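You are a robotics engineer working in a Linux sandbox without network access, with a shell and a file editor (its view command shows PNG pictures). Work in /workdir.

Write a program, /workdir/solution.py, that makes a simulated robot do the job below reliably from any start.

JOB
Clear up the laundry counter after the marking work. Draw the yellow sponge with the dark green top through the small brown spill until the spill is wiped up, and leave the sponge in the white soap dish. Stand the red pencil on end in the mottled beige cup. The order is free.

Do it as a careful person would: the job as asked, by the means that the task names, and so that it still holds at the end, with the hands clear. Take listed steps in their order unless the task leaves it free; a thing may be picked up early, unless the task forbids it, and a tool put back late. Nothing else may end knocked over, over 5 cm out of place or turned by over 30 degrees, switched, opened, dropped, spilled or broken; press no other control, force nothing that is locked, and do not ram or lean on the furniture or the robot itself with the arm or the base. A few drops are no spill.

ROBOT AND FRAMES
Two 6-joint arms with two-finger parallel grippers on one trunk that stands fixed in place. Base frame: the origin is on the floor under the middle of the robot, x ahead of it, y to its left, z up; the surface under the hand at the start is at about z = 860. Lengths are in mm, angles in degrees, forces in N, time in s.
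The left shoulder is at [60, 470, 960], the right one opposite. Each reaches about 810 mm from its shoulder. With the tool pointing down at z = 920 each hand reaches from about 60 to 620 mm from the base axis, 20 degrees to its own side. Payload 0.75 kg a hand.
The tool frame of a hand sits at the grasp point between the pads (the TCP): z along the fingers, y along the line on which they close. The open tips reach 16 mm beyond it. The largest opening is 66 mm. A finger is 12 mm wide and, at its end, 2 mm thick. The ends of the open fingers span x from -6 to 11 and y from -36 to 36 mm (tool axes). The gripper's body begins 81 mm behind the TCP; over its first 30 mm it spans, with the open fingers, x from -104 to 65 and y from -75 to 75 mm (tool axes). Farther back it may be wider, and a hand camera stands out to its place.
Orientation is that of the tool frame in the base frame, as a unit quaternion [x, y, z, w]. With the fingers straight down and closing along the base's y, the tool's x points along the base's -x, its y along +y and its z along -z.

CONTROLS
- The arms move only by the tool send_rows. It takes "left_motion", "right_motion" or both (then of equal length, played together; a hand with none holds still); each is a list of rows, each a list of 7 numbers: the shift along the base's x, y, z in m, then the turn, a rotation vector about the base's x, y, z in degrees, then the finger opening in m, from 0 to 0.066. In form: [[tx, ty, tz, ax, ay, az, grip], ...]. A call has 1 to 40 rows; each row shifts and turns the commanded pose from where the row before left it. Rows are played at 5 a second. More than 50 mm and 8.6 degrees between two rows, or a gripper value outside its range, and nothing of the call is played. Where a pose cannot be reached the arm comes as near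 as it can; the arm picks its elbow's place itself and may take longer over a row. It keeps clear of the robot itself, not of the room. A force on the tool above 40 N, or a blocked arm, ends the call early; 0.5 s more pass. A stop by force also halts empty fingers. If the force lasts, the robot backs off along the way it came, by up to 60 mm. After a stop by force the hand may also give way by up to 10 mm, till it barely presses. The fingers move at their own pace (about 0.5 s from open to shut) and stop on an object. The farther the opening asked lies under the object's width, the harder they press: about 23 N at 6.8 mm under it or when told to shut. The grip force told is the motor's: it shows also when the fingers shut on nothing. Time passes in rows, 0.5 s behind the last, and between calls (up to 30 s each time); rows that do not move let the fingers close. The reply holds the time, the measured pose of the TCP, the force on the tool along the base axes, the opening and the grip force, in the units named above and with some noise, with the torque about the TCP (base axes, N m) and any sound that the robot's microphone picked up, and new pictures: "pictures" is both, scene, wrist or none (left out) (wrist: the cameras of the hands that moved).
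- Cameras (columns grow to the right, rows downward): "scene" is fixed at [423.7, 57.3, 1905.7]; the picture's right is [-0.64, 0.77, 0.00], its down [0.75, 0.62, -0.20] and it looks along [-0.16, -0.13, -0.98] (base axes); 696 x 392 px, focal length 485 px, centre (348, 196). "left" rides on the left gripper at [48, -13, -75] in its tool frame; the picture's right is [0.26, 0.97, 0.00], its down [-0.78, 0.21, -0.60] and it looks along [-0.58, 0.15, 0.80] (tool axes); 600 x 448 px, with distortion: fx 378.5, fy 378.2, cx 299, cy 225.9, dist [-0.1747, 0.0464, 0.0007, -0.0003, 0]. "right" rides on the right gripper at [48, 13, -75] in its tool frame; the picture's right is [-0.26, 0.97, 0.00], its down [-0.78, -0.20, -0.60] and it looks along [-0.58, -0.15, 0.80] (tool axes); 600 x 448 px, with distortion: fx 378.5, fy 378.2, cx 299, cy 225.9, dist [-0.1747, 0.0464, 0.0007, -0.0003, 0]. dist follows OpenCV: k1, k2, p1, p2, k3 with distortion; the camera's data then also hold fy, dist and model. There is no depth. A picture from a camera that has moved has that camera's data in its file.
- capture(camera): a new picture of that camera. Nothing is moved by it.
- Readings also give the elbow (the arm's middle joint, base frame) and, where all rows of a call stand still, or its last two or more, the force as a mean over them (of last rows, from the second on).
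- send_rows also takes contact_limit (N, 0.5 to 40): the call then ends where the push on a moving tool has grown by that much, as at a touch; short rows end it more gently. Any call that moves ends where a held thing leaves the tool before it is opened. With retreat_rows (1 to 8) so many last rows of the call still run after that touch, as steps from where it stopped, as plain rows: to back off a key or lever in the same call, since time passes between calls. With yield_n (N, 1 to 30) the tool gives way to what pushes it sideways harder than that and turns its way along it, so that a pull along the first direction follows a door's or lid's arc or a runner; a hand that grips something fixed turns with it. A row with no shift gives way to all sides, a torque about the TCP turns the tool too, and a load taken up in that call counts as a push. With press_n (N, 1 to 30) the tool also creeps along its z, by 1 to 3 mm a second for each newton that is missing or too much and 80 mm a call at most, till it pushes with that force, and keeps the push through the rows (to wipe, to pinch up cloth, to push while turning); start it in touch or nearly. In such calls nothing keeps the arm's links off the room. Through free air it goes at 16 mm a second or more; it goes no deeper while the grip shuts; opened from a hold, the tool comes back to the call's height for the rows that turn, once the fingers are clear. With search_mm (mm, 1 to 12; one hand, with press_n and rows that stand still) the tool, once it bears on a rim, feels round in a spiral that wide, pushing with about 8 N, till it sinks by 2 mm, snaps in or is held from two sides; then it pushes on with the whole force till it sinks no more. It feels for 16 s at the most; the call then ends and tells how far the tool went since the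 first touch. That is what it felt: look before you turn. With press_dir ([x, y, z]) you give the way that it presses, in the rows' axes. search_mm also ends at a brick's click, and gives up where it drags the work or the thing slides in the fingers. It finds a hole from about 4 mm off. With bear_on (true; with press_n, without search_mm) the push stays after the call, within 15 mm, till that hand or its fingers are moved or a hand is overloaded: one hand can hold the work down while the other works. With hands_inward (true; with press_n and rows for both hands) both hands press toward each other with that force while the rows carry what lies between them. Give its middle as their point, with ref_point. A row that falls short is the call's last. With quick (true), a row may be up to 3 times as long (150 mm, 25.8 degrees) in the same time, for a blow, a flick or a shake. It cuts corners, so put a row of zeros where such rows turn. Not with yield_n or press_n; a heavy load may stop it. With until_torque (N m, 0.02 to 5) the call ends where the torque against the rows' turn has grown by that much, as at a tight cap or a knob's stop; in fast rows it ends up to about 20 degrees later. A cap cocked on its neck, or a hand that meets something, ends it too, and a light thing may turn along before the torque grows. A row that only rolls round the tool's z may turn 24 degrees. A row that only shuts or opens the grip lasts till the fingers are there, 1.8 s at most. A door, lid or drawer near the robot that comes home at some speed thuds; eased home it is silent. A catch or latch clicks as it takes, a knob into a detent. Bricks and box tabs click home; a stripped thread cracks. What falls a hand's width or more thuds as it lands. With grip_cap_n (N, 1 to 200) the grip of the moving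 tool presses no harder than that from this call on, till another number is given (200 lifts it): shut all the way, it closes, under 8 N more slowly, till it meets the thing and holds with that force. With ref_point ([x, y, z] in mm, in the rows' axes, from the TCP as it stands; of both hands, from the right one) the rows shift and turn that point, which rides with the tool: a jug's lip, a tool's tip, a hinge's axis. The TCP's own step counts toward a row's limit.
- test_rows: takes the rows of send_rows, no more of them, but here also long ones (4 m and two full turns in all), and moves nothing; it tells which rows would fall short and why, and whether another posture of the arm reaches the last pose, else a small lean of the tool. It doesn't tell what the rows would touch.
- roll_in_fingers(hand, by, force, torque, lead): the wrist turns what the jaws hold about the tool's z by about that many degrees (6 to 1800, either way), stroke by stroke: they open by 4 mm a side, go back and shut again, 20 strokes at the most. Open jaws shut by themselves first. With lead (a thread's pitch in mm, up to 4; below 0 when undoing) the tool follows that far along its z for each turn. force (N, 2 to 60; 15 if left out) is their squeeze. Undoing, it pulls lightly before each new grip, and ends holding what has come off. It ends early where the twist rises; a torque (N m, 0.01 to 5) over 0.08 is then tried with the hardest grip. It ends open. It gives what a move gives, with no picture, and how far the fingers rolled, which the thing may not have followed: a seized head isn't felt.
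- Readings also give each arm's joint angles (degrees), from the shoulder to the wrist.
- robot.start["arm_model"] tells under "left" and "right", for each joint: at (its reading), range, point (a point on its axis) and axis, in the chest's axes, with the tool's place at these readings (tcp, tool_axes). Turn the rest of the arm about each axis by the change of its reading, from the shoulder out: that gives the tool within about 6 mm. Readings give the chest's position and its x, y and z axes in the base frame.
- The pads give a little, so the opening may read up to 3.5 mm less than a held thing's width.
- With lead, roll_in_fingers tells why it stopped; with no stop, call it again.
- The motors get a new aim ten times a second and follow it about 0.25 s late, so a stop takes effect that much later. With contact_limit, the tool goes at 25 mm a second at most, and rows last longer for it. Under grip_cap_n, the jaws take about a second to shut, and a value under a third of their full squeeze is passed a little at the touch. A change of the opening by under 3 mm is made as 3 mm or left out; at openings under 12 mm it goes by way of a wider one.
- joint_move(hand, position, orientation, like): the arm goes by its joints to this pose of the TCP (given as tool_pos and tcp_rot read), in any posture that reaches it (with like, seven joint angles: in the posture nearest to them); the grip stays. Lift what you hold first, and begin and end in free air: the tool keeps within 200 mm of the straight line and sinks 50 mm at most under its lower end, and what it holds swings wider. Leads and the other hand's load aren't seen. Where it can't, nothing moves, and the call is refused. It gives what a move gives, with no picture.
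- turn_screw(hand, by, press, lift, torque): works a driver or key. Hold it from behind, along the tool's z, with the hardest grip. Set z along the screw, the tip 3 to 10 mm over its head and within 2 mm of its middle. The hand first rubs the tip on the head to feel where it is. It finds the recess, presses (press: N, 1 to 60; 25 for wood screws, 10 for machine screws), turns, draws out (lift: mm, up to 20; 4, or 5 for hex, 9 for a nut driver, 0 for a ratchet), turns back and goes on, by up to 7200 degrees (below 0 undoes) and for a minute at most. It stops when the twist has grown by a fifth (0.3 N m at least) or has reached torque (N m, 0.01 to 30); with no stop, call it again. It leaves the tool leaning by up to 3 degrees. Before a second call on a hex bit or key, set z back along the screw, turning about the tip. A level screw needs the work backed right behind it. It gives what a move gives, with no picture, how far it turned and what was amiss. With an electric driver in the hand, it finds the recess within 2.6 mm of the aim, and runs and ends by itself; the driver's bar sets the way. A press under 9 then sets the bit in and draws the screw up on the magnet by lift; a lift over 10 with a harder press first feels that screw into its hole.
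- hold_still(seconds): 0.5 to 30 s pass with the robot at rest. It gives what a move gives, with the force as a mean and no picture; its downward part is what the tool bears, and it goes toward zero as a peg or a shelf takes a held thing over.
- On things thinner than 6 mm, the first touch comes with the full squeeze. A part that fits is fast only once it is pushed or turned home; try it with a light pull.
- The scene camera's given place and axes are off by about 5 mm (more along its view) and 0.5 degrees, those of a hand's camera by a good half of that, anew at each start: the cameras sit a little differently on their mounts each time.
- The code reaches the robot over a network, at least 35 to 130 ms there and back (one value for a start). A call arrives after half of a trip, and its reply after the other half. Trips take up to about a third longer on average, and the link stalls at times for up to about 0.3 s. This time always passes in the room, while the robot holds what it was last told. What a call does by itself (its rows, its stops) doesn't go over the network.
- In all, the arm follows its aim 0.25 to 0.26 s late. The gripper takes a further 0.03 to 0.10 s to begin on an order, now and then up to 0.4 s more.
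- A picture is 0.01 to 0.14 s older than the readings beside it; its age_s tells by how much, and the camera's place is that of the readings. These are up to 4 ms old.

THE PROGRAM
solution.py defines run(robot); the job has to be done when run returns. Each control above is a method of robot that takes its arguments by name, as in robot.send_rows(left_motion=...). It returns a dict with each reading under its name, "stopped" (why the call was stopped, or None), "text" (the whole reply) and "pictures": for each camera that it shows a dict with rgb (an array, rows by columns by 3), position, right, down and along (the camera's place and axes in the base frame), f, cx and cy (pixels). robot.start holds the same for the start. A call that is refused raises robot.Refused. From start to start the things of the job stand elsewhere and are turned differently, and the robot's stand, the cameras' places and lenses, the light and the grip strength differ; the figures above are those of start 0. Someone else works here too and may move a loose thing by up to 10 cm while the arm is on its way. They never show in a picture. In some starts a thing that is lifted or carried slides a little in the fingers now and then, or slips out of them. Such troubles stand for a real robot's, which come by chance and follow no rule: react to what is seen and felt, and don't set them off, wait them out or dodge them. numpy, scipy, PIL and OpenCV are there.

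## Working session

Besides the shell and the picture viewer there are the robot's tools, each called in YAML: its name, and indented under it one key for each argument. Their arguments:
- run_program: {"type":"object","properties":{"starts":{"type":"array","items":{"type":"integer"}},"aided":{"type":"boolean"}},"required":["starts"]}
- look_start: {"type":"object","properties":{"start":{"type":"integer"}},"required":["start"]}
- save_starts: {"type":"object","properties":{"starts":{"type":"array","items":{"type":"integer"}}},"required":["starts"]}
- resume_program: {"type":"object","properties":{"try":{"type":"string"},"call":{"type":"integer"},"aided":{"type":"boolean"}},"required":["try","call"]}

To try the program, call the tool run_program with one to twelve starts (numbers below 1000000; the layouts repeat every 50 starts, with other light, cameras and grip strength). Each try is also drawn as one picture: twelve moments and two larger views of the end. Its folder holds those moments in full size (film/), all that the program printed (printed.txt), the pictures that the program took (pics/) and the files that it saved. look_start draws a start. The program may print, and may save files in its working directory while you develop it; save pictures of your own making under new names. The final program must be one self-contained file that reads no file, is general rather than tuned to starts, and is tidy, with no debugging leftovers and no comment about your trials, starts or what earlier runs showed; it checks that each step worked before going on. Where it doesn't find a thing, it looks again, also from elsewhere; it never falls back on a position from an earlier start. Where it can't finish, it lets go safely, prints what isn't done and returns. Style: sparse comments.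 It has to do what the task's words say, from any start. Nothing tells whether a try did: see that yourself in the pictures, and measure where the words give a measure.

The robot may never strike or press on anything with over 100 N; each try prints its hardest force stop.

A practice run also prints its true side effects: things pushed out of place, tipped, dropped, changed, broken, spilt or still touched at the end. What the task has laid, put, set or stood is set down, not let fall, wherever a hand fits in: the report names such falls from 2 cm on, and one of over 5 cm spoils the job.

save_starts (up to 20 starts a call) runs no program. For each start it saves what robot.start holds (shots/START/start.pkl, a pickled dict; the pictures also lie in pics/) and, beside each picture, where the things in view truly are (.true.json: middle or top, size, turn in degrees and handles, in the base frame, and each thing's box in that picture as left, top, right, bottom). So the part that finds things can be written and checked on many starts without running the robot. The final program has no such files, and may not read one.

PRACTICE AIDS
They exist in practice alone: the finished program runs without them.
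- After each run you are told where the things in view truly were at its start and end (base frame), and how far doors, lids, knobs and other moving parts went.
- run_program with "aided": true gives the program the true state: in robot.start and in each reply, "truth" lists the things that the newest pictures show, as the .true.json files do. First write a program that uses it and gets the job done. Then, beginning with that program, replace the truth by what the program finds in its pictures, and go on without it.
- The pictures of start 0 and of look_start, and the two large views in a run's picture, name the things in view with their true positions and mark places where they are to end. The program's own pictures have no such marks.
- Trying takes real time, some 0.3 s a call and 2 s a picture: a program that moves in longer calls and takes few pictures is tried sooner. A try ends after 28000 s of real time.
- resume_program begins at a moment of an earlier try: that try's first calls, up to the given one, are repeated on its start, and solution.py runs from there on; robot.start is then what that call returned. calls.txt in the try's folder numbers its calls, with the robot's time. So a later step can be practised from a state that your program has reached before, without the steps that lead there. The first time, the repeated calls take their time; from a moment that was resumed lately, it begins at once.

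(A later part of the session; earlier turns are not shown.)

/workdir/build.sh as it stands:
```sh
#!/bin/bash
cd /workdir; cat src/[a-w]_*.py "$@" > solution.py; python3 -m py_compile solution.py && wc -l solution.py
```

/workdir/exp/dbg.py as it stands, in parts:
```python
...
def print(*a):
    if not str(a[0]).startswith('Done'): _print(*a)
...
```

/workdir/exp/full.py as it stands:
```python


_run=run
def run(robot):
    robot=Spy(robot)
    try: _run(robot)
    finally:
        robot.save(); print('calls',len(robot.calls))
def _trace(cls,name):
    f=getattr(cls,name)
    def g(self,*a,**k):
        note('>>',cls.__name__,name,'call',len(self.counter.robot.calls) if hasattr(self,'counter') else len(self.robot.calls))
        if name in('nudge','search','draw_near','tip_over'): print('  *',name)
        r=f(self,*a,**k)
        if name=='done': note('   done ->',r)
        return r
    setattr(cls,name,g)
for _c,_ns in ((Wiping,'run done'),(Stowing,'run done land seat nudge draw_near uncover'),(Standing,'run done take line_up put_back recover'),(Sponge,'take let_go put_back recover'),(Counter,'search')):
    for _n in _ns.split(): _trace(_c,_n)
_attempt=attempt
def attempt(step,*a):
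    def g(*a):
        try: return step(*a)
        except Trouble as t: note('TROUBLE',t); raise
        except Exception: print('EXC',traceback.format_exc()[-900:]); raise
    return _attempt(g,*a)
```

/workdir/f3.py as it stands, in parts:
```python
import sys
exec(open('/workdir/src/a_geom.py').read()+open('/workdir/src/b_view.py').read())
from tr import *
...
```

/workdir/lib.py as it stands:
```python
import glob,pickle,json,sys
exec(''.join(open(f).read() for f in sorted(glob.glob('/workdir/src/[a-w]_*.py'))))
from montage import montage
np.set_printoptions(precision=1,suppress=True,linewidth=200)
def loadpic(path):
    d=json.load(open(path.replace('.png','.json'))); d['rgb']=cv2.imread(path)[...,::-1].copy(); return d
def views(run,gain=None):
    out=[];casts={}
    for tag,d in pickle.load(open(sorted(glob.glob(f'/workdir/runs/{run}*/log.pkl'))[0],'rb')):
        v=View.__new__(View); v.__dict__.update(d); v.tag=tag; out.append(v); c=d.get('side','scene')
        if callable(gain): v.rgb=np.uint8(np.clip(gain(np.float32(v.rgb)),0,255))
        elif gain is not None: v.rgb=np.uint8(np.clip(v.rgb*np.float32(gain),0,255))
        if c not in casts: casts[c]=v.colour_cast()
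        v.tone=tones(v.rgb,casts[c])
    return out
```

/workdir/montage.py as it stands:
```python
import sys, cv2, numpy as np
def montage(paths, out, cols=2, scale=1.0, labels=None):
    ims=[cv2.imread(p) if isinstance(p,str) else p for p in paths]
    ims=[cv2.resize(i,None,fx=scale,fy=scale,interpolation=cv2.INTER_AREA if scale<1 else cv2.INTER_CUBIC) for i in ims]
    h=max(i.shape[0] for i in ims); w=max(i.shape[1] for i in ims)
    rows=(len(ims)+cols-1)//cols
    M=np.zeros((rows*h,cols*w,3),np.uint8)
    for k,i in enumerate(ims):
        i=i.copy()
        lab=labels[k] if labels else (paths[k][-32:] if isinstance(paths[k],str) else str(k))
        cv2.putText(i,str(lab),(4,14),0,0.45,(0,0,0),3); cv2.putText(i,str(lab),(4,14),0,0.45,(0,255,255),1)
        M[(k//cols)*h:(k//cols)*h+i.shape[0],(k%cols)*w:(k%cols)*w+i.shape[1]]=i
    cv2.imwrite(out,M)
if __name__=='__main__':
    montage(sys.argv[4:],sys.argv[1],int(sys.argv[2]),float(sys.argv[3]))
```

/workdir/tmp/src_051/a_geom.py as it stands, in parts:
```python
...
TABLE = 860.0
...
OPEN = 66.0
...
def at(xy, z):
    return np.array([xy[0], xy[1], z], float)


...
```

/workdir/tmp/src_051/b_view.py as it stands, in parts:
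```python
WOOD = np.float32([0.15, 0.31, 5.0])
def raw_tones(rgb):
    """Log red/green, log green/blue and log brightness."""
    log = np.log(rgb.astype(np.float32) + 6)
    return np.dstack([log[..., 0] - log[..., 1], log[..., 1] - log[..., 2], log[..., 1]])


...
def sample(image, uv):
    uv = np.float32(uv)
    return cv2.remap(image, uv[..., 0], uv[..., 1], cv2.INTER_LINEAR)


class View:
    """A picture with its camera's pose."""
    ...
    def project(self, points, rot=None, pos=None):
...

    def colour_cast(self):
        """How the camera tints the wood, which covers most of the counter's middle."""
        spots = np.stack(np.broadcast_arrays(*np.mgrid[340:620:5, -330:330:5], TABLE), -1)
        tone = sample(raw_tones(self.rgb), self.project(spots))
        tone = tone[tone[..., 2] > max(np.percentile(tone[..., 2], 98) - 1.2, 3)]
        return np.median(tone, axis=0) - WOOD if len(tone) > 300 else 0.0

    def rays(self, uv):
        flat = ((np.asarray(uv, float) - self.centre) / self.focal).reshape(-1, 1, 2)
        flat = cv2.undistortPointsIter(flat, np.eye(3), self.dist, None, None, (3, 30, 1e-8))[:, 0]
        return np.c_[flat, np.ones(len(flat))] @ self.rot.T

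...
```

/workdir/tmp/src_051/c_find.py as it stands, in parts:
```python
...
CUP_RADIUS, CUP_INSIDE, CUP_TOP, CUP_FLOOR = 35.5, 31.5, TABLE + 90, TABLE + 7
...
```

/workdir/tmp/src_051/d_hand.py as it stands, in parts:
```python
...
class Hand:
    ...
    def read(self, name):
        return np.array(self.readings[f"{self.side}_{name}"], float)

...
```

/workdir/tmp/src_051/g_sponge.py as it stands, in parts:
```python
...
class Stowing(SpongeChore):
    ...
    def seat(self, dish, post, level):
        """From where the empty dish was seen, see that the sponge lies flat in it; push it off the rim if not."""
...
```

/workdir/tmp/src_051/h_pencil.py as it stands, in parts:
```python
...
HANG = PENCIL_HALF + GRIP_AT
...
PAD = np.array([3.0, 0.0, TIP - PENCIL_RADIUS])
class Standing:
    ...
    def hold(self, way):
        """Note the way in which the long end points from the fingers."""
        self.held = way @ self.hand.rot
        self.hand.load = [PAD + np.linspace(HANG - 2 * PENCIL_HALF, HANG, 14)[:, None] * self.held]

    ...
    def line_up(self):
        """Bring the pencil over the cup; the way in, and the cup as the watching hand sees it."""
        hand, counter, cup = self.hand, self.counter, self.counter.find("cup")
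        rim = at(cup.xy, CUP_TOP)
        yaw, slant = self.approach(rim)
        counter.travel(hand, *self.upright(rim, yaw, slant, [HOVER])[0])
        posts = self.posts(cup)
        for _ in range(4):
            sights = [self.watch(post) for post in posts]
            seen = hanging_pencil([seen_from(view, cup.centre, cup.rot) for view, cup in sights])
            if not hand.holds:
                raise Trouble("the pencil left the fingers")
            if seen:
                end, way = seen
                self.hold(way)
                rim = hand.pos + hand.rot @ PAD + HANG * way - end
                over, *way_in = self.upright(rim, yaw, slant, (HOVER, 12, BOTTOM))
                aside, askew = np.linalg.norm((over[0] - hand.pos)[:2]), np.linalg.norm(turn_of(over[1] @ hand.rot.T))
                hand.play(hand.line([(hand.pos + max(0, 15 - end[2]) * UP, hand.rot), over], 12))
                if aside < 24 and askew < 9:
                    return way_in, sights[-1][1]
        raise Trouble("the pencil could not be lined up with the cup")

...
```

View /workdir/tmp/m.png

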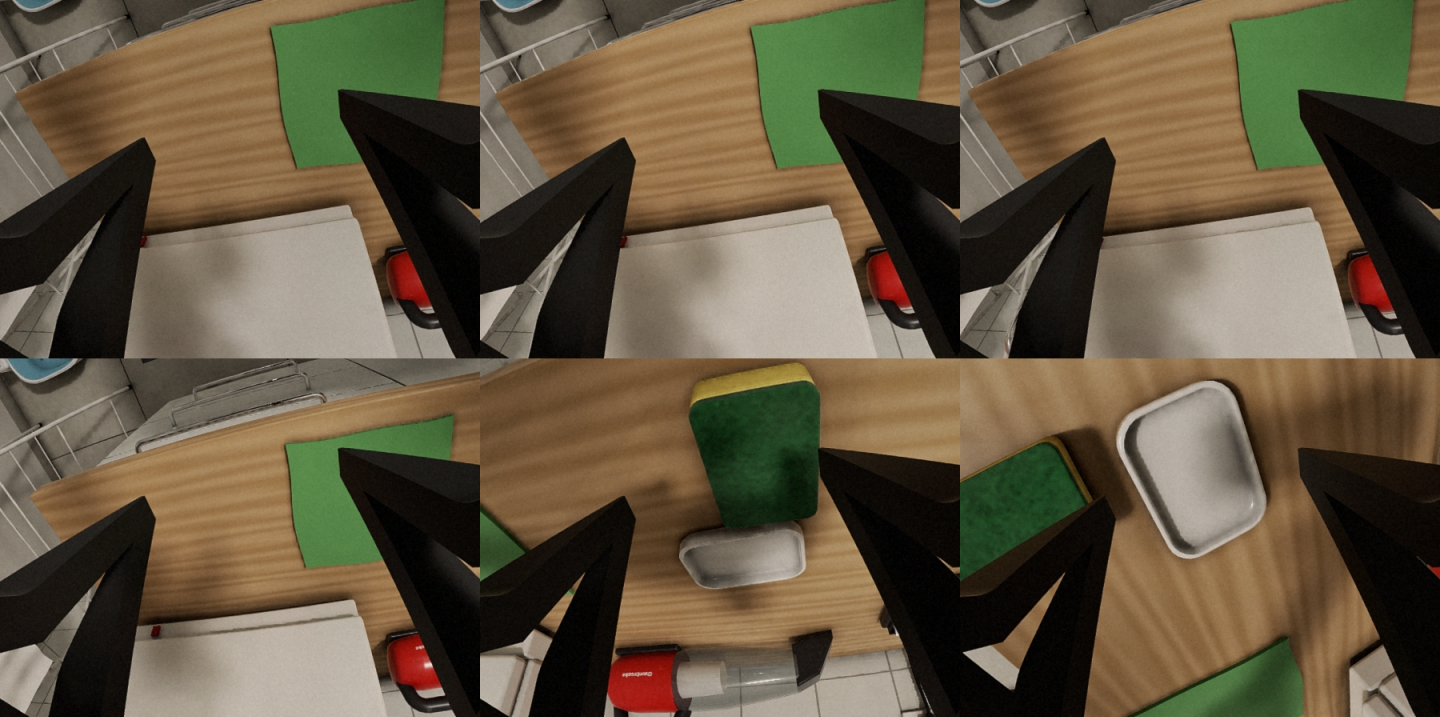

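```bash
cd /workdir && cat > tmp/cc.py <<'EOF'
import sys,os; sys.path.insert(0,'/workdir')
from lib import *
np.set_printoptions(precision=2)
d='/workdir/runs/053_start46/pics/'
for f in ['000_scene','000_left','000_right','007_right','011_right','016_right','078_right']:
    v=View(loadpic(d+f+'.png'))
    spots=np.stack(np.broadcast_arrays(*np.mgrid[340:620:5,-330:330:5],TABLE),-1)
    tone=sample(raw_tones(v.rgb),v.project(spots))
    print(f,v.colour_cast(),(tone[...,2]>3).sum())
EOF
python tmp/cc.py; cat q11.py | head -40; ls shots | wc -l
```

```text
000_scene [0.01 0.01 0.06] 6254
000_left [0.01 0.03 0.12] 4015
000_right [-0.57  0.28 -0.31] 1088
007_right [-0.57  0.28 -0.22] 1141
011_right [ 0.01  0.11 -0.25] 890
016_right [ 0.09  0.08 -0.22] 3446
078_right [ 0.1   0.1  -0.31] 3480
from lib import *
from tr import *
import multiprocessing as mp
np.set_printoptions(precision=2)
GAINS={'none':(1,1,1),'orange':(1.15,.83,.68),'blue':(.75,.95,1.25),'green':(.82,1.1,.85),'magenta':(1.1,.85,1.1),'dim':(.55,.55,.55),'bright':(1.3,1.3,1.3)}
def one(a):
    run,g=a; V=views(run,GAINS[g]); B=views(run); bad=[]
    for k,(v,b) in enumerate(zip(V,B)):
        if v.tag=='scene' and k<8:
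            for n,f in FINDERS.items():
                t,u=f(v,region()),f(b,region())
                if not t or np.linalg.norm(t.xy-u.xy)>6: bad.append((k,n))
            s=find_spill(v,region())
            if s is None or len(s)<450: bad.append((k,'spill',None if s is None else len(s)))
        if hasattr(v,'args'):
            n,*args=v.args
            if n in('fit_sponge','fit_dish','fit_cup','fit_pencil'): args[0]=Thing(*args[0])
            t,u=globals()[n](v,*args),globals()[n](b,*args)
            if u and (not t or np.linalg.norm(t.xy-u.xy)>2.5): bad.append((k,n,t and round(np.linalg.norm(t.xy-u.xy),1)))
            if g=='none' and not u: bad.append((k,n,'base None'))
    return run,g,bad
if __name__=='__main__':
    for c in('scene','left','right'):
        A=np.array([View(load(s)[0]['pictures'][c]).colour_cast()+np.zeros(3) for s in STARTS]); print(c,A.min(0),A.max(0),(A==0).all(1).sum())
    with mp.Pool(2) as P:
        for r in P.imap(one,[(r,g) for r in sys.argv[1:] for g in GAINS]): print(*r)
40
```

View /workdir/runs/053_start43/film.png

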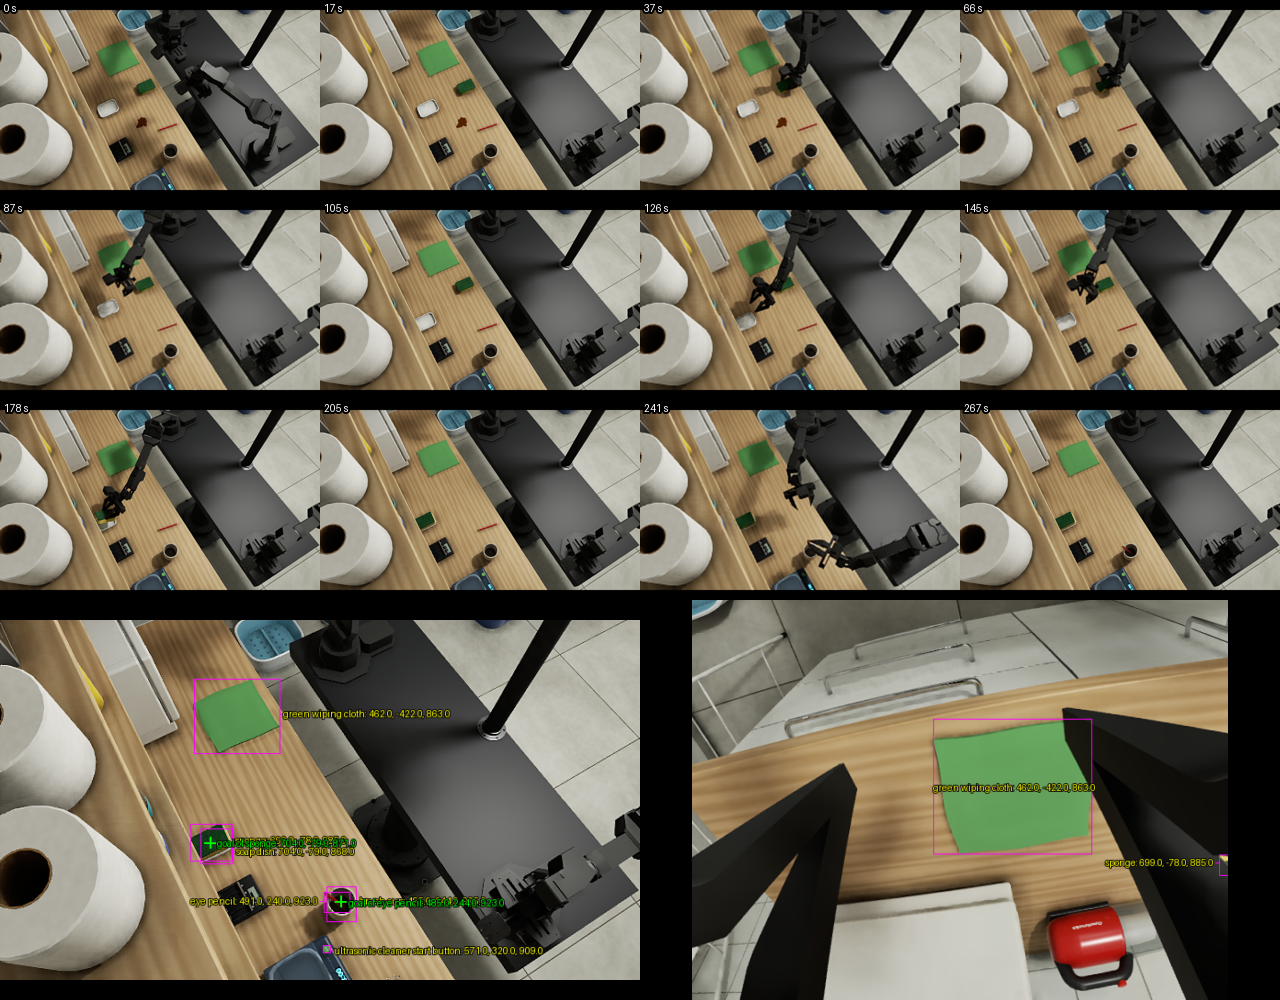

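View /workdir/runs/053_start42/film.png

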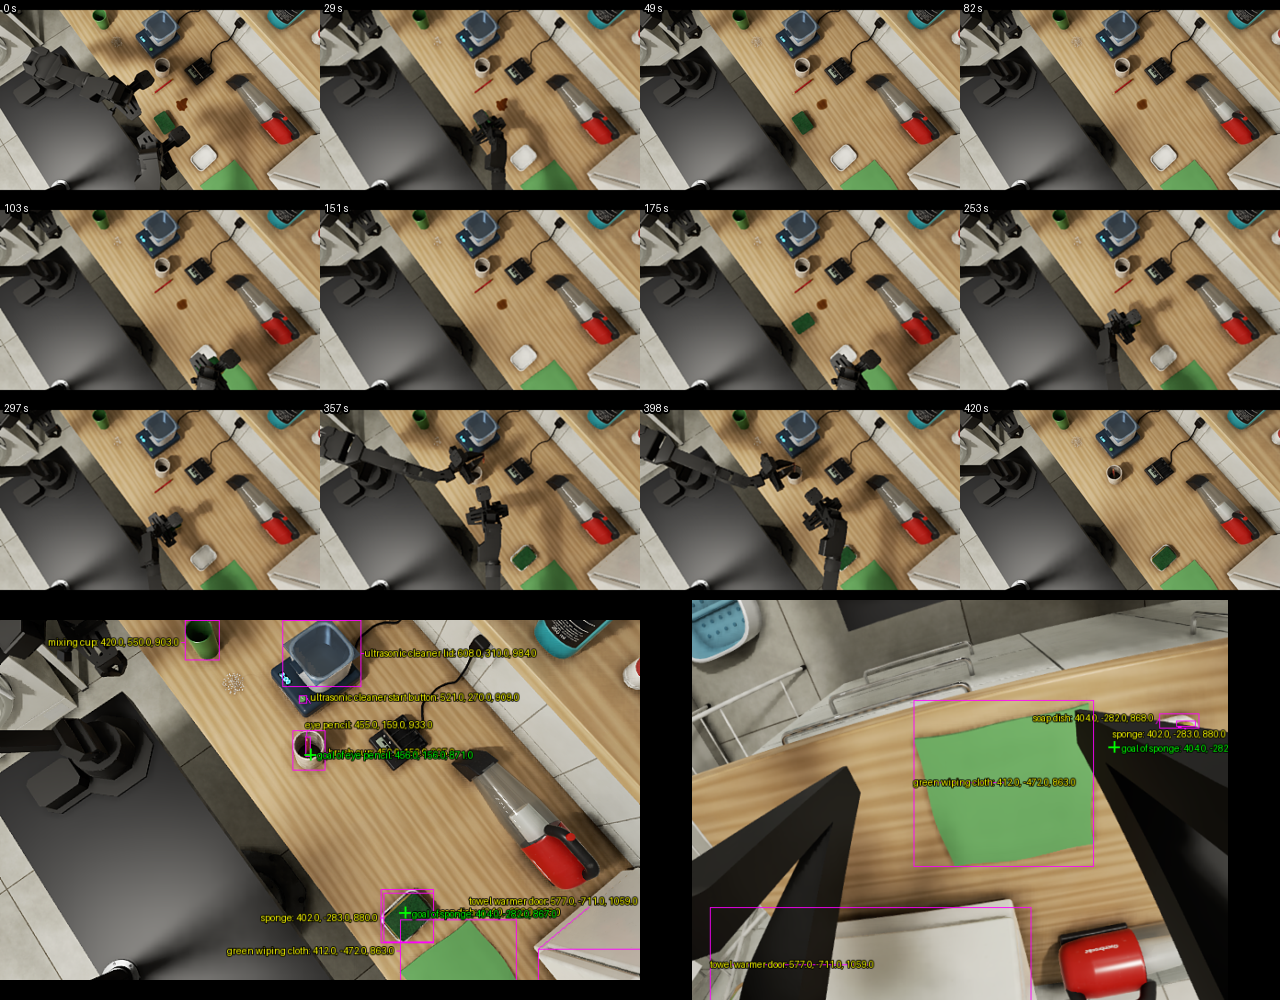

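```bash
cd /workdir
ls runs/053_start43/pics | grep png | tr '\n' ' '; echo; ls runs/053_start42/pics | grep png | tr '\n' ' '
```

```text
000_left.png 000_right.png 000_scene.png 001_left.png 003_left.png 006_left.png 007_right.png 009_right.png 012_right.png 013_scene.png 014_scene.png 017_right.png 019_right.png 022_right.png 031_right.png 038_right.png 043_right.png 049_right.png 052_scene.png 053_scene.png 056_right.png 058_right.png 065_scene.png 067_scene.png 070_right.png 072_right.png 075_right.png 077_right.png 084_scene.png 086_scene.png 089_right.png 091_right.png 093_right.png 096_right.png 098_right.png 101_right.png 103_right.png 112_right.png 114_right.png 115_scene.png 122_right.png 126_right.png 130_right.png 132_right.png 135_scene.png 136_scene.png 138_left.png 140_left.png 149_right.png 151_right.png 156_right.png 159_right.png 164_scene.png 165_scene.png 
000_left.png 000_right.png 000_scene.png 001_left.png 003_left.png 006_left.png 007_right.png 009_right.png 012_right.png 013_scene.png 014_scene.png 017_right.png 019_right.png 022_right.png 031_right.png 038_scene.png 041_right.png 043_right.png 046_right.png 055_right.png 062_scene.png 063_scene.png 065_right.png 068_right.png 070_right.png 073_right.png 075_right.png 078_right.png 080_right.png 083_right.png 085_right.png 089_left.png 091_left.png 094_left.png 096_left.png 098_left.png 101_left.png 103_left.png 106_left.png 108_left.png 113_scene.png 114_scene.png 116_right.png 118_right.png 121_right.png 123_right.png 125_right.png 128_right.png 130_right.png 132_right.png 134_right.png 138_left.png 141_left.png 143_left.png 147_right.png 149_right.png 161_right.png 167_right.png 173_right.png 179_right.png 181_scene.png 182_scene.png 184_right.png 186_right.png 188_right.png 191_right.png 193_right.png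 203_right.png 206_right.png 207_scene.png 212_right.png 215_right.png 218_right.png 220_right.png 223_scene.png 224_scene.png 226_left.png 228_left.png 239_right.png 241_right.png 244_right.png 248_scene.png 251_right.png 253_right.png 258_right.png 261_right.png 264_scene.png 265_scene.png 
```

```bash
cd /workdir && cat > pm.py <<'EOF'
import cv2,numpy as np,sys,glob
def pm(run,names,cols=4,s=.6):
    ims=[]
    for n in names:
        f=glob.glob(f'/workdir/runs/{run}*/pics/{int(n):03d}_*.png')[0]
        im=cv2.resize(cv2.imread(f),(600,448)); cv2.putText(im,str(n),(8,30),0,1,(0,255,255),2); ims.append(im)
    while len(ims)%cols: ims.append(0*ims[0])
    out=np.vstack([np.hstack(ims[i:i+cols]) for i in range(0,len(ims),cols)])
    return cv2.resize(out,None,fx=s,fy=s,interpolation=cv2.INTER_AREA)
if __name__=='__main__':
    cv2.imwrite(sys.argv[1],pm(sys.argv[2],sys.argv[3:]))
EOF
python pm.py tmp/m.png 053_start42 19 22 31 43 46 55 65 68 85 116 118 121; python pm.py tmp/m2.png 053_start43 72 77 89 96 114 122 126 132
```

```text
(no output)
```

View /workdir/tmp/m.png

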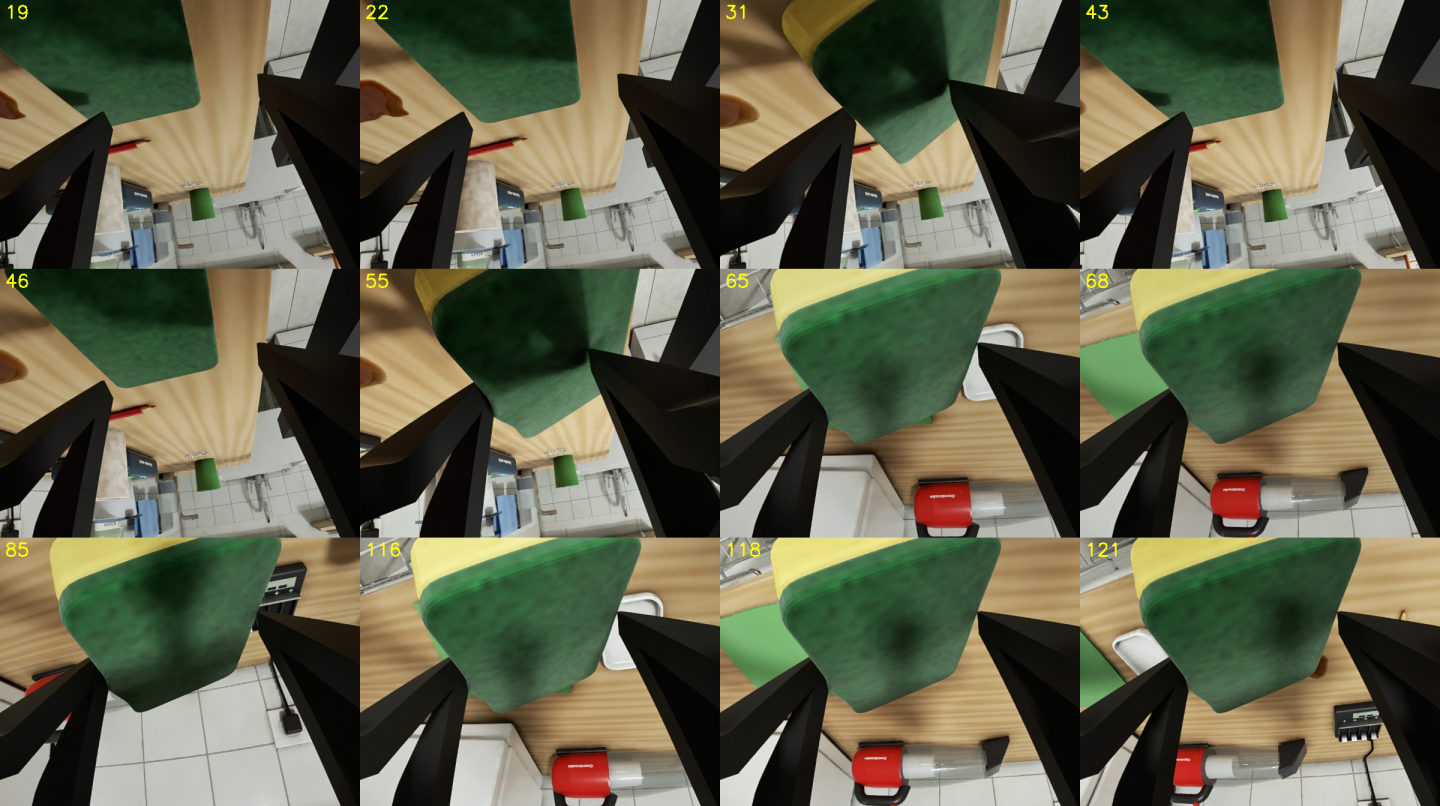

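View /workdir/tmp/m2.png

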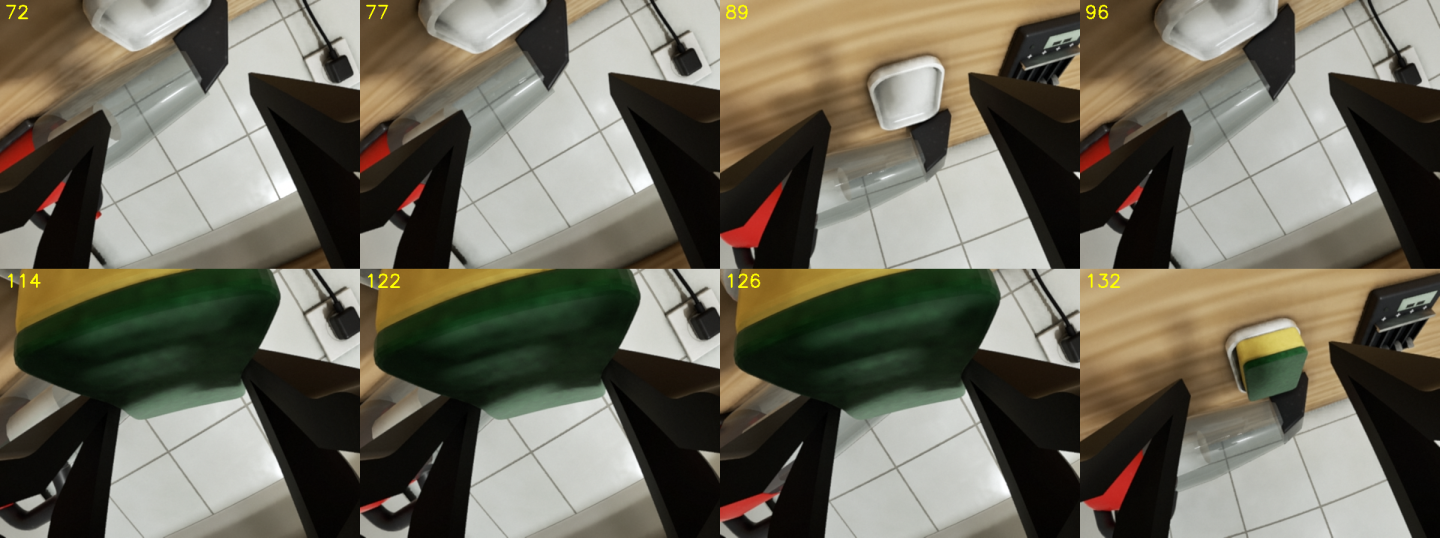

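```bash
cd /workdir
cat > tmp/cc2.py <<'EOF'
import sys,os; sys.path.insert(0,'/workdir')
from lib import *
import multiprocessing as mp
np.set_printoptions(precision=2)
def new(self):
    spots = np.stack(np.broadcast_arrays(*np.mgrid[340:600:5, -700:700:5], TABLE), -1)
    tone = sample(raw_tones(self.rgb), self.project(spots))
    tone = tone[tone[..., 2] > max(np.percentile(tone[..., 2], 98) - 1.2, 3)]
    if len(tone)<300: return np.zeros(3),0,0
    warmth = tone[:, 0] + tone[:, 1]
    keep=np.abs(warmth-np.percentile(warmth,75))<0.15
    return np.median(tone[keep], axis=0) - WOOD, keep.mean(), len(tone)
def one(d):
    out=[]
    for side in('scene','left','right'):
        fs=sorted(glob.glob(f'{d}/pics/*_{side}.png'))
        if len(fs)<6: continue
        vs=[View(loadpic(f)) for f in fs[:1]+fs[4:12]]
        ref=np.median([v.colour_cast()+np.zeros(3) for v in vs[1:]],0)
        n=new(vs[0]); out.append((os.path.basename(d),side,ref,vs[0].colour_cast()+np.zeros(3)-ref,n[0]-ref,n[1],n[2]))
    return out
if __name__=='__main__':
    ds={}
    for d in sorted(glob.glob('/workdir/runs/0[2-5]*')):
        if len(glob.glob(d+'/pics/000_*.png'))==3: ds[d.split('start')[-1]]=d
    with mp.Pool(2) as P: R=sum(P.map(one,list(ds.values())),[])
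    print(len(R))
    for k,name in((3,'old'),(4,'new')):
        print(name)
        for r in sorted(R,key=lambda r:-np.abs(r[k][:2]).max())[:7]: print('  ',r[0],r[1],r[2],r[k],round(r[5],2),r[6])
    print('share',sorted(round(r[5],2) for r in R)[:10],'count',sorted(r[6] for r in R)[:10])
    print('bright',np.percentile([r[4][2] for r in R],[0,1,50,99,100]))
EOF
time python tmp/cc2.py
```

```text
350
old
   053_start46 right [ 0.09  0.08 -0.17] [-0.65  0.2  -0.14] 0.72 4200
   044_start66 right [-0.08 -0.08  0.2 ] [ 0.02  0.08 -0.11] 0.56 5245
   039_start30 right [-0.03 -0.03  0.23] [ 0.05  0.08 -0.12] 0.6 4890
   047_start80 right [-0.02 -0.02  0.14] [ 0.05  0.08 -0.07] 0.61 5514
   042_start87 right [-0.02 -0.04  0.09] [ 0.03  0.08 -0.04] 0.66 5059
   039_start34 right [-0.02 -0.08  0.1 ] [ 0.02  0.08 -0.02] 0.68 4122
   049_start137 right [-0.03 -0.05  0.15] [ 0.03  0.07 -0.05] 0.68 4950
new
   047_start80 right [-0.02 -0.02  0.14] [ 0.1   0.09 -0.21] 0.61 5514
   030_start3 left [-0.01 -0.03  0.1 ] [ 0.07  0.09 -0.19] 0.62 4542
   047_start79 left [-0.03 -0.09  0.36] [ 0.04  0.09 -0.18] 0.65 5040
   044_start66 right [-0.08 -0.08  0.2 ] [ 0.07  0.09 -0.18] 0.56 5245
   039_start30 right [-0.03 -0.03  0.23] [ 0.09  0.09 -0.22] 0.6 4890
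   046_start72 left [-0.03 -0.05  0.22] [ 0.06  0.09 -0.21] 0.57 5053
   039_start1 left [-0.04 -0.06  0.24] [ 0.07  0.09 -0.32] 0.66 4610
share [np.float64(0.52), np.float64(0.54), np.float64(0.56), np.float64(0.56), np.float64(0.56), np.float64(0.57), np.float64(0.57), np.float64(0.57), np.float64(0.57), np.float64(0.57)] count [2168, 3790, 3818, 4122, 4195, 4196, 4200, 4280, 4349, 4398]
bright [-0.32 -0.29 -0.08  0.28  0.36]
real	0m23.287s
user	0m40.851s
sys	0m2.521s
```

```bash
cd /workdir && python - <<'EOF'
s=open('tmp/cc2.py').read()
s=s.replace("""    keep=np.abs(warmth-np.percentile(warmth,75))<0.15
""","""    keep=warmth>np.percentile(warmth,70)-0.25
""")
open('tmp/cc2.py','w').write(s)
EOF
python tmp/cc2.py | tail -10; sed -i 's/np.percentile(warmth,70)-0.25/np.percentile(warmth,70)-0.3/; s/-700:700:5/-560:560:5/' tmp/cc2.py; python tmp/cc2.py | tail -10
```

```text
new
   047_start80 right [-0.02 -0.02  0.14] [ 0.08  0.08 -0.13] 0.76 5514
   039_start30 right [-0.03 -0.03  0.23] [ 0.08  0.08 -0.16] 0.75 4890
   030_start3 left [-0.01 -0.03  0.1 ] [ 0.05  0.08 -0.1 ] 0.84 4542
   047_start79 left [-0.03 -0.09  0.36] [ 0.03  0.08 -0.14] 0.85 5040
   044_start66 right [-0.08 -0.08  0.2 ] [ 0.05  0.08 -0.14] 0.71 5245
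   028_start29 left [-0.03 -0.09  0.16] [ 0.04  0.08 -0.14] 0.84 4426
   053_start42 right [-0.04  0.01  0.05] [ 0.07  0.05 -0.18] 0.81 4978
share [np.float64(0.66), np.float64(0.67), np.float64(0.67), np.float64(0.68), np.float64(0.69), np.float64(0.69), np.float64(0.69), np.float64(0.69), np.float64(0.7), np.float64(0.7)] count [2168, 3790, 3818, 4122, 4195, 4196, 4200, 4280, 4349, 4398]
bright [-0.28 -0.23 -0.05  0.3   0.36]
new
   047_start80 right [-0.02 -0.02  0.14] [ 0.08  0.08 -0.16] 0.75 5195
   039_start30 right [-0.03 -0.03  0.23] [ 0.08  0.08 -0.16] 0.76 4865
   030_start3 left [-0.01 -0.03  0.1 ] [ 0.05  0.08 -0.1 ] 0.85 4387
   044_start66 right [-0.08 -0.08  0.2 ] [ 0.05  0.08 -0.14] 0.72 5109
   053_start42 right [-0.04  0.01  0.05] [ 0.08  0.05 -0.19] 0.81 4764
   047_start79 left [-0.03 -0.09  0.36] [ 0.03  0.08 -0.14] 0.86 4905
   028_start29 left [-0.03 -0.09  0.16] [ 0.04  0.08 -0.15] 0.84 4098
share [np.float64(0.49), np.float64(0.61), np.float64(0.61), np.float64(0.63), np.float64(0.67), np.float64(0.67), np.float64(0.67), np.float64(0.69), np.float64(0.7), np.float64(0.7)] count [719, 2508, 2520, 2931, 2964, 3005, 3008, 3939, 4077, 4093]
bright [-0.28 -0.23 -0.05  0.3   0.36]
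```

```bash
cd /workdir && python - <<'EOF'
p='src/b_view.py'; s=open(p).read()
old=s[s.index('    def colour_cast(self):'):s.index('    def rays(self')]
new='''    def colour_cast(self):
        """How the camera tints the wood, the warmest of the counter's large surfaces."""
        spots = np.stack(np.broadcast_arrays(*np.mgrid[340:600:5, -700:700:5], TABLE), -1)
        tone = sample(raw_tones(self.rgb), self.project(spots))
        tone = tone[tone[..., 2] > max(np.percentile(tone[..., 2], 98) - 1.2, 3)]
        if len(tone) < 300:
            return 0.0
        warmth = tone[:, 0] + tone[:, 1]
        return np.median(tone[warmth > np.percentile(warmth, 70) - 0.25], axis=0) - WOOD

'''
open(p,'w').write(s.replace(old,new))
p='src/h_pencil.py'; s=open(p).read()
s=s.replace('''            if seen:
                end, way = seen
                self.hold(way)
                rim = hand.pos + hand.rot @ PAD + HANG * way - end
                over,''','''            if seen:
                end, way = seen
                rim = hand.pos + hand.rot @ PAD + HANG * way - end
                if np.linalg.norm(rim - at(cup.xy, CUP_TOP)) > 80:
                    break
                self.hold(way)
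                over,''')
open(p,'w').write(s)
EOF
cat > tmp/reg.py <<'EOF'
import sys,os; sys.path.insert(0,'/workdir')
from lib import *
import multiprocessing as mp
def old(self):
    spots = np.stack(np.broadcast_arrays(*np.mgrid[340:620:5, -330:330:5], TABLE), -1)
    tone = sample(raw_tones(self.rgb), self.project(spots))
    tone = tone[tone[..., 2] > max(np.percentile(tone[..., 2], 98) - 1.2, 3)]
    return np.median(tone, axis=0) - WOOD if len(tone) > 300 else 0.0
NEW=View.colour_cast
def one(run):
    View.colour_cast=NEW; V=views(run); View.colour_cast=old; B=views(run); bad=[]
    d=np.array([(v.tone-b.tone)[0,0] for v,b in zip(V,B)])
    return run,np.round(np.abs(d).max(0),3).tolist()
if __name__=='__main__':
    runs=[os.path.basename(d) for d in sorted(glob.glob('/workdir/runs/052*')+glob.glob('/workdir/runs/047*'))]
    with mp.Pool(2) as P:
        for r in P.imap(one,runs): print(*r)
EOF
python tmp/reg.py
```

```text
047_start73 [0.0010000000474974513, 0.0020000000949949026, 0.006000000052154064]
047_start76 [0.003000000026077032, 0.003000000026077032, 0.017000000923871994]
047_start77 [0.0020000000949949026, 0.0020000000949949026, 0.013000000268220901]
047_start78 [0.0010000000474974513, 0.0020000000949949026, 0.007000000216066837]
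047_start79 [0.006000000052154064, 0.00800000037997961, 0.020999999716877937]
047_start80 [0.013000000268220901, 0.01600000075995922, 0.035999998450279236]
047_start81 [0.0020000000949949026, 0.0020000000949949026, 0.008999999612569809]
047_start82 [0.0020000000949949026, 0.003000000026077032, 0.007000000216066837]
047_start83 [0.003000000026077032, 0.004999999888241291, 0.012000000104308128]
047_start84 [0.003000000026077032, 0.007000000216066837, 0.00800000037997961]
047_start86 [0.0010000000474974513, 0.0020000000949949026, 0.007000000216066837]
047_start88 [0.006000000052154064, 0.010999999940395355, 0.017000000923871994]
052_start104 [0.0010000000474974513, 0.0020000000949949026, 0.00800000037997961]
052_start112 [0.0010000000474974513, 0.0010000000474974513, 0.007000000216066837]
052_start113 [0.003000000026077032, 0.004000000189989805, 0.014999999664723873]
052_start114 [0.00800000037997961, 0.007000000216066837, 0.041999999433755875]
052_start115 [0.0010000000474974513, 0.0010000000474974513, 0.007000000216066837]
052_start117 [0.0020000000949949026, 0.003000000026077032, 0.00800000037997961]
052_start118 [0.0020000000949949026, 0.003000000026077032, 0.00800000037997961]
052_start119 [0.0010000000474974513, 0.0020000000949949026, 0.00800000037997961]
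052_start120 [0.0010000000474974513, 0.0020000000949949026, 0.014999999664723873]
052_start121 [0.006000000052154064, 0.007000000216066837, 0.01899999938905239]
052_start122 [0.004000000189989805, 0.009999999776482582, 0.01600000075995922]
052_start123 [0.0020000000949949026, 0.0010000000474974513, 0.007000000216066837]
```

```bash
cd /workdir && ./build.sh exp/dbg.py exp/full.py
```

```text
2014 solution.py
```

run_program:
  starts: [42,43,46]

```text
start 42: the program ran to its end; ended at 236 s after 135 calls; force stops 0; side effects: none; picture: runs/054_start42/film.png
truly, at the start (base frame, mm): sponge middle [358.0, -49.0, 876.0]; soap dish middle [404.0, -282.0, 868.0], turned -176.0 degrees; eye pencil middle [460.0, 97.0, 864.0], turned -89.0 degrees; brush cup middle [506.0, 162.0, 905.0], turned -24.0 degrees; ultrasonic cleaner start button middle [521.0, 270.0, 909.0], slid to -0.0 (shut 0.0, open 4.0); ultrasonic cleaner lid middle [608.0, 310.0, 984.0], turned to -0.0 degrees (shut 0.0, open 105.0)
truly, at the end (base frame, mm): sponge middle [403.0, -281.0, 880.0]; soap dish middle [404.0, -282.0, 868.0], turned -176.0 degrees; eye pencil middle [506.0, 166.0, 933.0], turned 82.0 degrees; brush cup middle [506.0, 162.0, 905.0], turned -24.0 degrees; mixing cup middle [420.0, 550.0, 903.0], turned -90.0 degrees; green wiping cloth middle [412.0, -472.0, 863.0], its own corners [[313.0, -368.0, 863.0], [307.0, -566.0, 863.0], [506.0, -572.0, 864.0], [512.0, -375.0, 865.0]], 100% lying open; ultrasonic cleaner start button middle [521.0, 270.0, 909.0], slid to -0.0 (shut 0.0, open 4.0); towel warmer door middle [577.0, -711.0, 1059.0], turned to 0.0 degrees (shut 0.0, open 110.0); ultrasonic cleaner lid middle [608.0, 310.0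, 984.0], turned to -0.0 degrees (shut 0.0, open 105.0)
truly, parts that move: ultrasonic cleaner start button slides from 0 (shut) to 4 (open) mm: -0 at the start, -0 to -0 on the way, -0 at the end; ultrasonic cleaner lid turns from 0 (shut) to 105 (open) degrees: -0 at the start, -0 to -0 on the way, -0 at the end; towel warmer door turns from 0 (shut) to 110 (open) degrees: 0 at the start, 0 to 0 on the way, 0 at the end; battery charger spring contact slides from 0 (shut) to 4 (open) mm: -0 at the start, -0 to -0 on the way, -0 at the end; hand vacuum power button slides from 0 (shut) to 2 (open) mm: -0 at the start, -0 to -0 on the way, -0 at the end
Trouble: the sponge left the fingers.
calls 135

start 43: the program ran to its end; ended at 201 s after 106 calls; force stops 0; side effects: none; picture: runs/054_start43/film.png
truly, at the start (base frame, mm): sponge middle [410.0, -151.0, 876.0]; soap dish middle [657.0, -144.0, 868.0], turned 177.0 degrees; eye pencil middle [418.0, 115.0, 864.0], turned -100.0 degrees; brush cup middle [485.0, 244.0, 905.0], turned -6.0 degrees; ultrasonic cleaner start button middle [571.0, 320.0, 909.0], slid to -0.0 (shut 0.0, open 4.0)
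truly, at the end (base frame, mm): sponge middle [657.0, -145.0, 880.0]; soap dish middle [657.0, -144.0, 868.0], turned 177.0 degrees; eye pencil middle [490.0, 239.0, 923.0], turned 129.0 degrees; brush cup middle [485.0, 244.0, 905.0], turned -6.0 degrees; green wiping cloth middle [462.0, -422.0, 863.0], its own corners [[363.0, -318.0, 863.0], [357.0, -516.0, 863.0], [556.0, -522.0, 864.0], [562.0, -325.0, 865.0]], 100% lying open; ultrasonic cleaner start button middle [571.0, 320.0, 909.0], slid to -0.0 (shut 0.0, open 4.0)
truly, parts that move: ultrasonic cleaner start button slides from 0 (shut) to 4 (open) mm: -0 at the start, -0 to -0 on the way, -0 at the end; ultrasonic cleaner lid turns from 0 (shut) to 105 (open) degrees: -0 at the start, -0 to -0 on the way, -0 at the end; towel warmer door turns from 0 (shut) to 110 (open) degrees: 0 at the start, 0 to 0 on the way, 0 at the end; hand vacuum power button slides from 0 (shut) to 2 (open) mm: -0 at the start, -0 to -0 on the way, -0 at the end; cleaning cupboard right door turns from 0 (shut) to 100 (open) degrees: 0 at the start, 0 to 0 on the way, 0 at the end; battery charger spring contact slides from 0 (shut) to 4 (open) mm: -0 at the start, -0 to -0 on the way, -0 at the end
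calls 106

start 46: the program ran to its end; ended at 287 s after 146 calls; force stops 0; side effects: none; picture: runs/054_start46/film.png
truly, at the start (base frame, mm): sponge middle [366.0, -31.0, 876.0]; soap dish middle [482.0, -63.0, 868.0], turned -89.0 degrees; eye pencil middle [408.0, 286.0, 864.0], turned -25.0 degrees; brush cup middle [507.0, 234.0, 905.0], turned 114.0 degrees; towel warmer door middle [577.0, -611.0, 1059.0], turned to 0.0 degrees (shut 0.0, open 110.0); green wiping cloth middle [412.0, -372.0, 863.0], its own corners [[313.0, -268.0, 863.0], [307.0, -466.0, 863.0], [506.0, -472.0, 864.0], [512.0, -275.0, 865.0]], 100% lying open; ultrasonic cleaner start button middle [521.0, 370.0, 909.0], slid to -0.0 (shut 0.0, open 4.0); ultrasonic cleaner lid middle [608.0, 410.0, 984.0], turned to -0.0 degrees (shut 0.0, open 105.0); ultrasonic cleaner middle [592.0, 410.0, 920.0], turned -90.0 degrees
truly, at the end (base frame, mm): sponge middle [481.0, -65.0, 880.0]; soap dish middle [483.0, -63.0, 868.0], turned -90.0 degrees; eye pencil middle [508.0, 236.0, 933.0], turned 96.0 degrees; brush cup middle [507.0, 234.0, 905.0], turned 115.0 degrees; green wiping cloth middle [412.0, -372.0, 863.0], its own corners [[313.0, -268.0, 863.0], [307.0, -466.0, 863.0], [506.0, -472.0, 864.0], [512.0, -275.0, 865.0]], 100% lying open; mixing cup middle [420.0, 650.0, 903.0], turned -90.0 degrees; ultrasonic cleaner start button middle [521.0, 370.0, 909.0], slid to -0.0 (shut 0.0, open 4.0); towel warmer door middle [577.0, -611.0, 1059.0], turned to 0.0 degrees (shut 0.0, open 110.0); ultrasonic cleaner lid middle [608.0, 410.0, 984.0], turned to -0.0 degrees (shut 0.0, open 105.0); ultrasonic cleaner middle [592.0, 410.0, 920.0],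 turned -90.0 degrees
truly, parts that move: towel warmer door turns from 0 (shut) to 110 (open) degrees: 0 at the start, 0 to 0 on the way, 0 at the end; ultrasonic cleaner start button slides from 0 (shut) to 4 (open) mm: -0 at the start, -0 to -0 on the way, -0 at the end; ultrasonic cleaner lid turns from 0 (shut) to 105 (open) degrees: -0 at the start, -0 to -0 on the way, -0 at the end; battery charger spring contact slides from 0 (shut) to 4 (open) mm: -0 at the start, -0 to -0 on the way, -0 at the end; cleaning cupboard right door turns from 0 (shut) to 100 (open) degrees: 0 at the start, 0 to 0 on the way, 0 at the end; hand vacuum power button slides from 0 (shut) to 2 (open) mm: -0 at the start, -0 to -0 on the way, -0 at the end; towel warmer switch turns from -7 (shut) to 7 (open) degrees: -7 at the start, -7 to -7 on the way, -7 at the end; laundry chest top drawer slides from 0 (shut) to 420 (open) mm: 0 at the start, 0 to 0 on the way, 0 at the end
Trouble: the dish is not where it was.
calls 146
```

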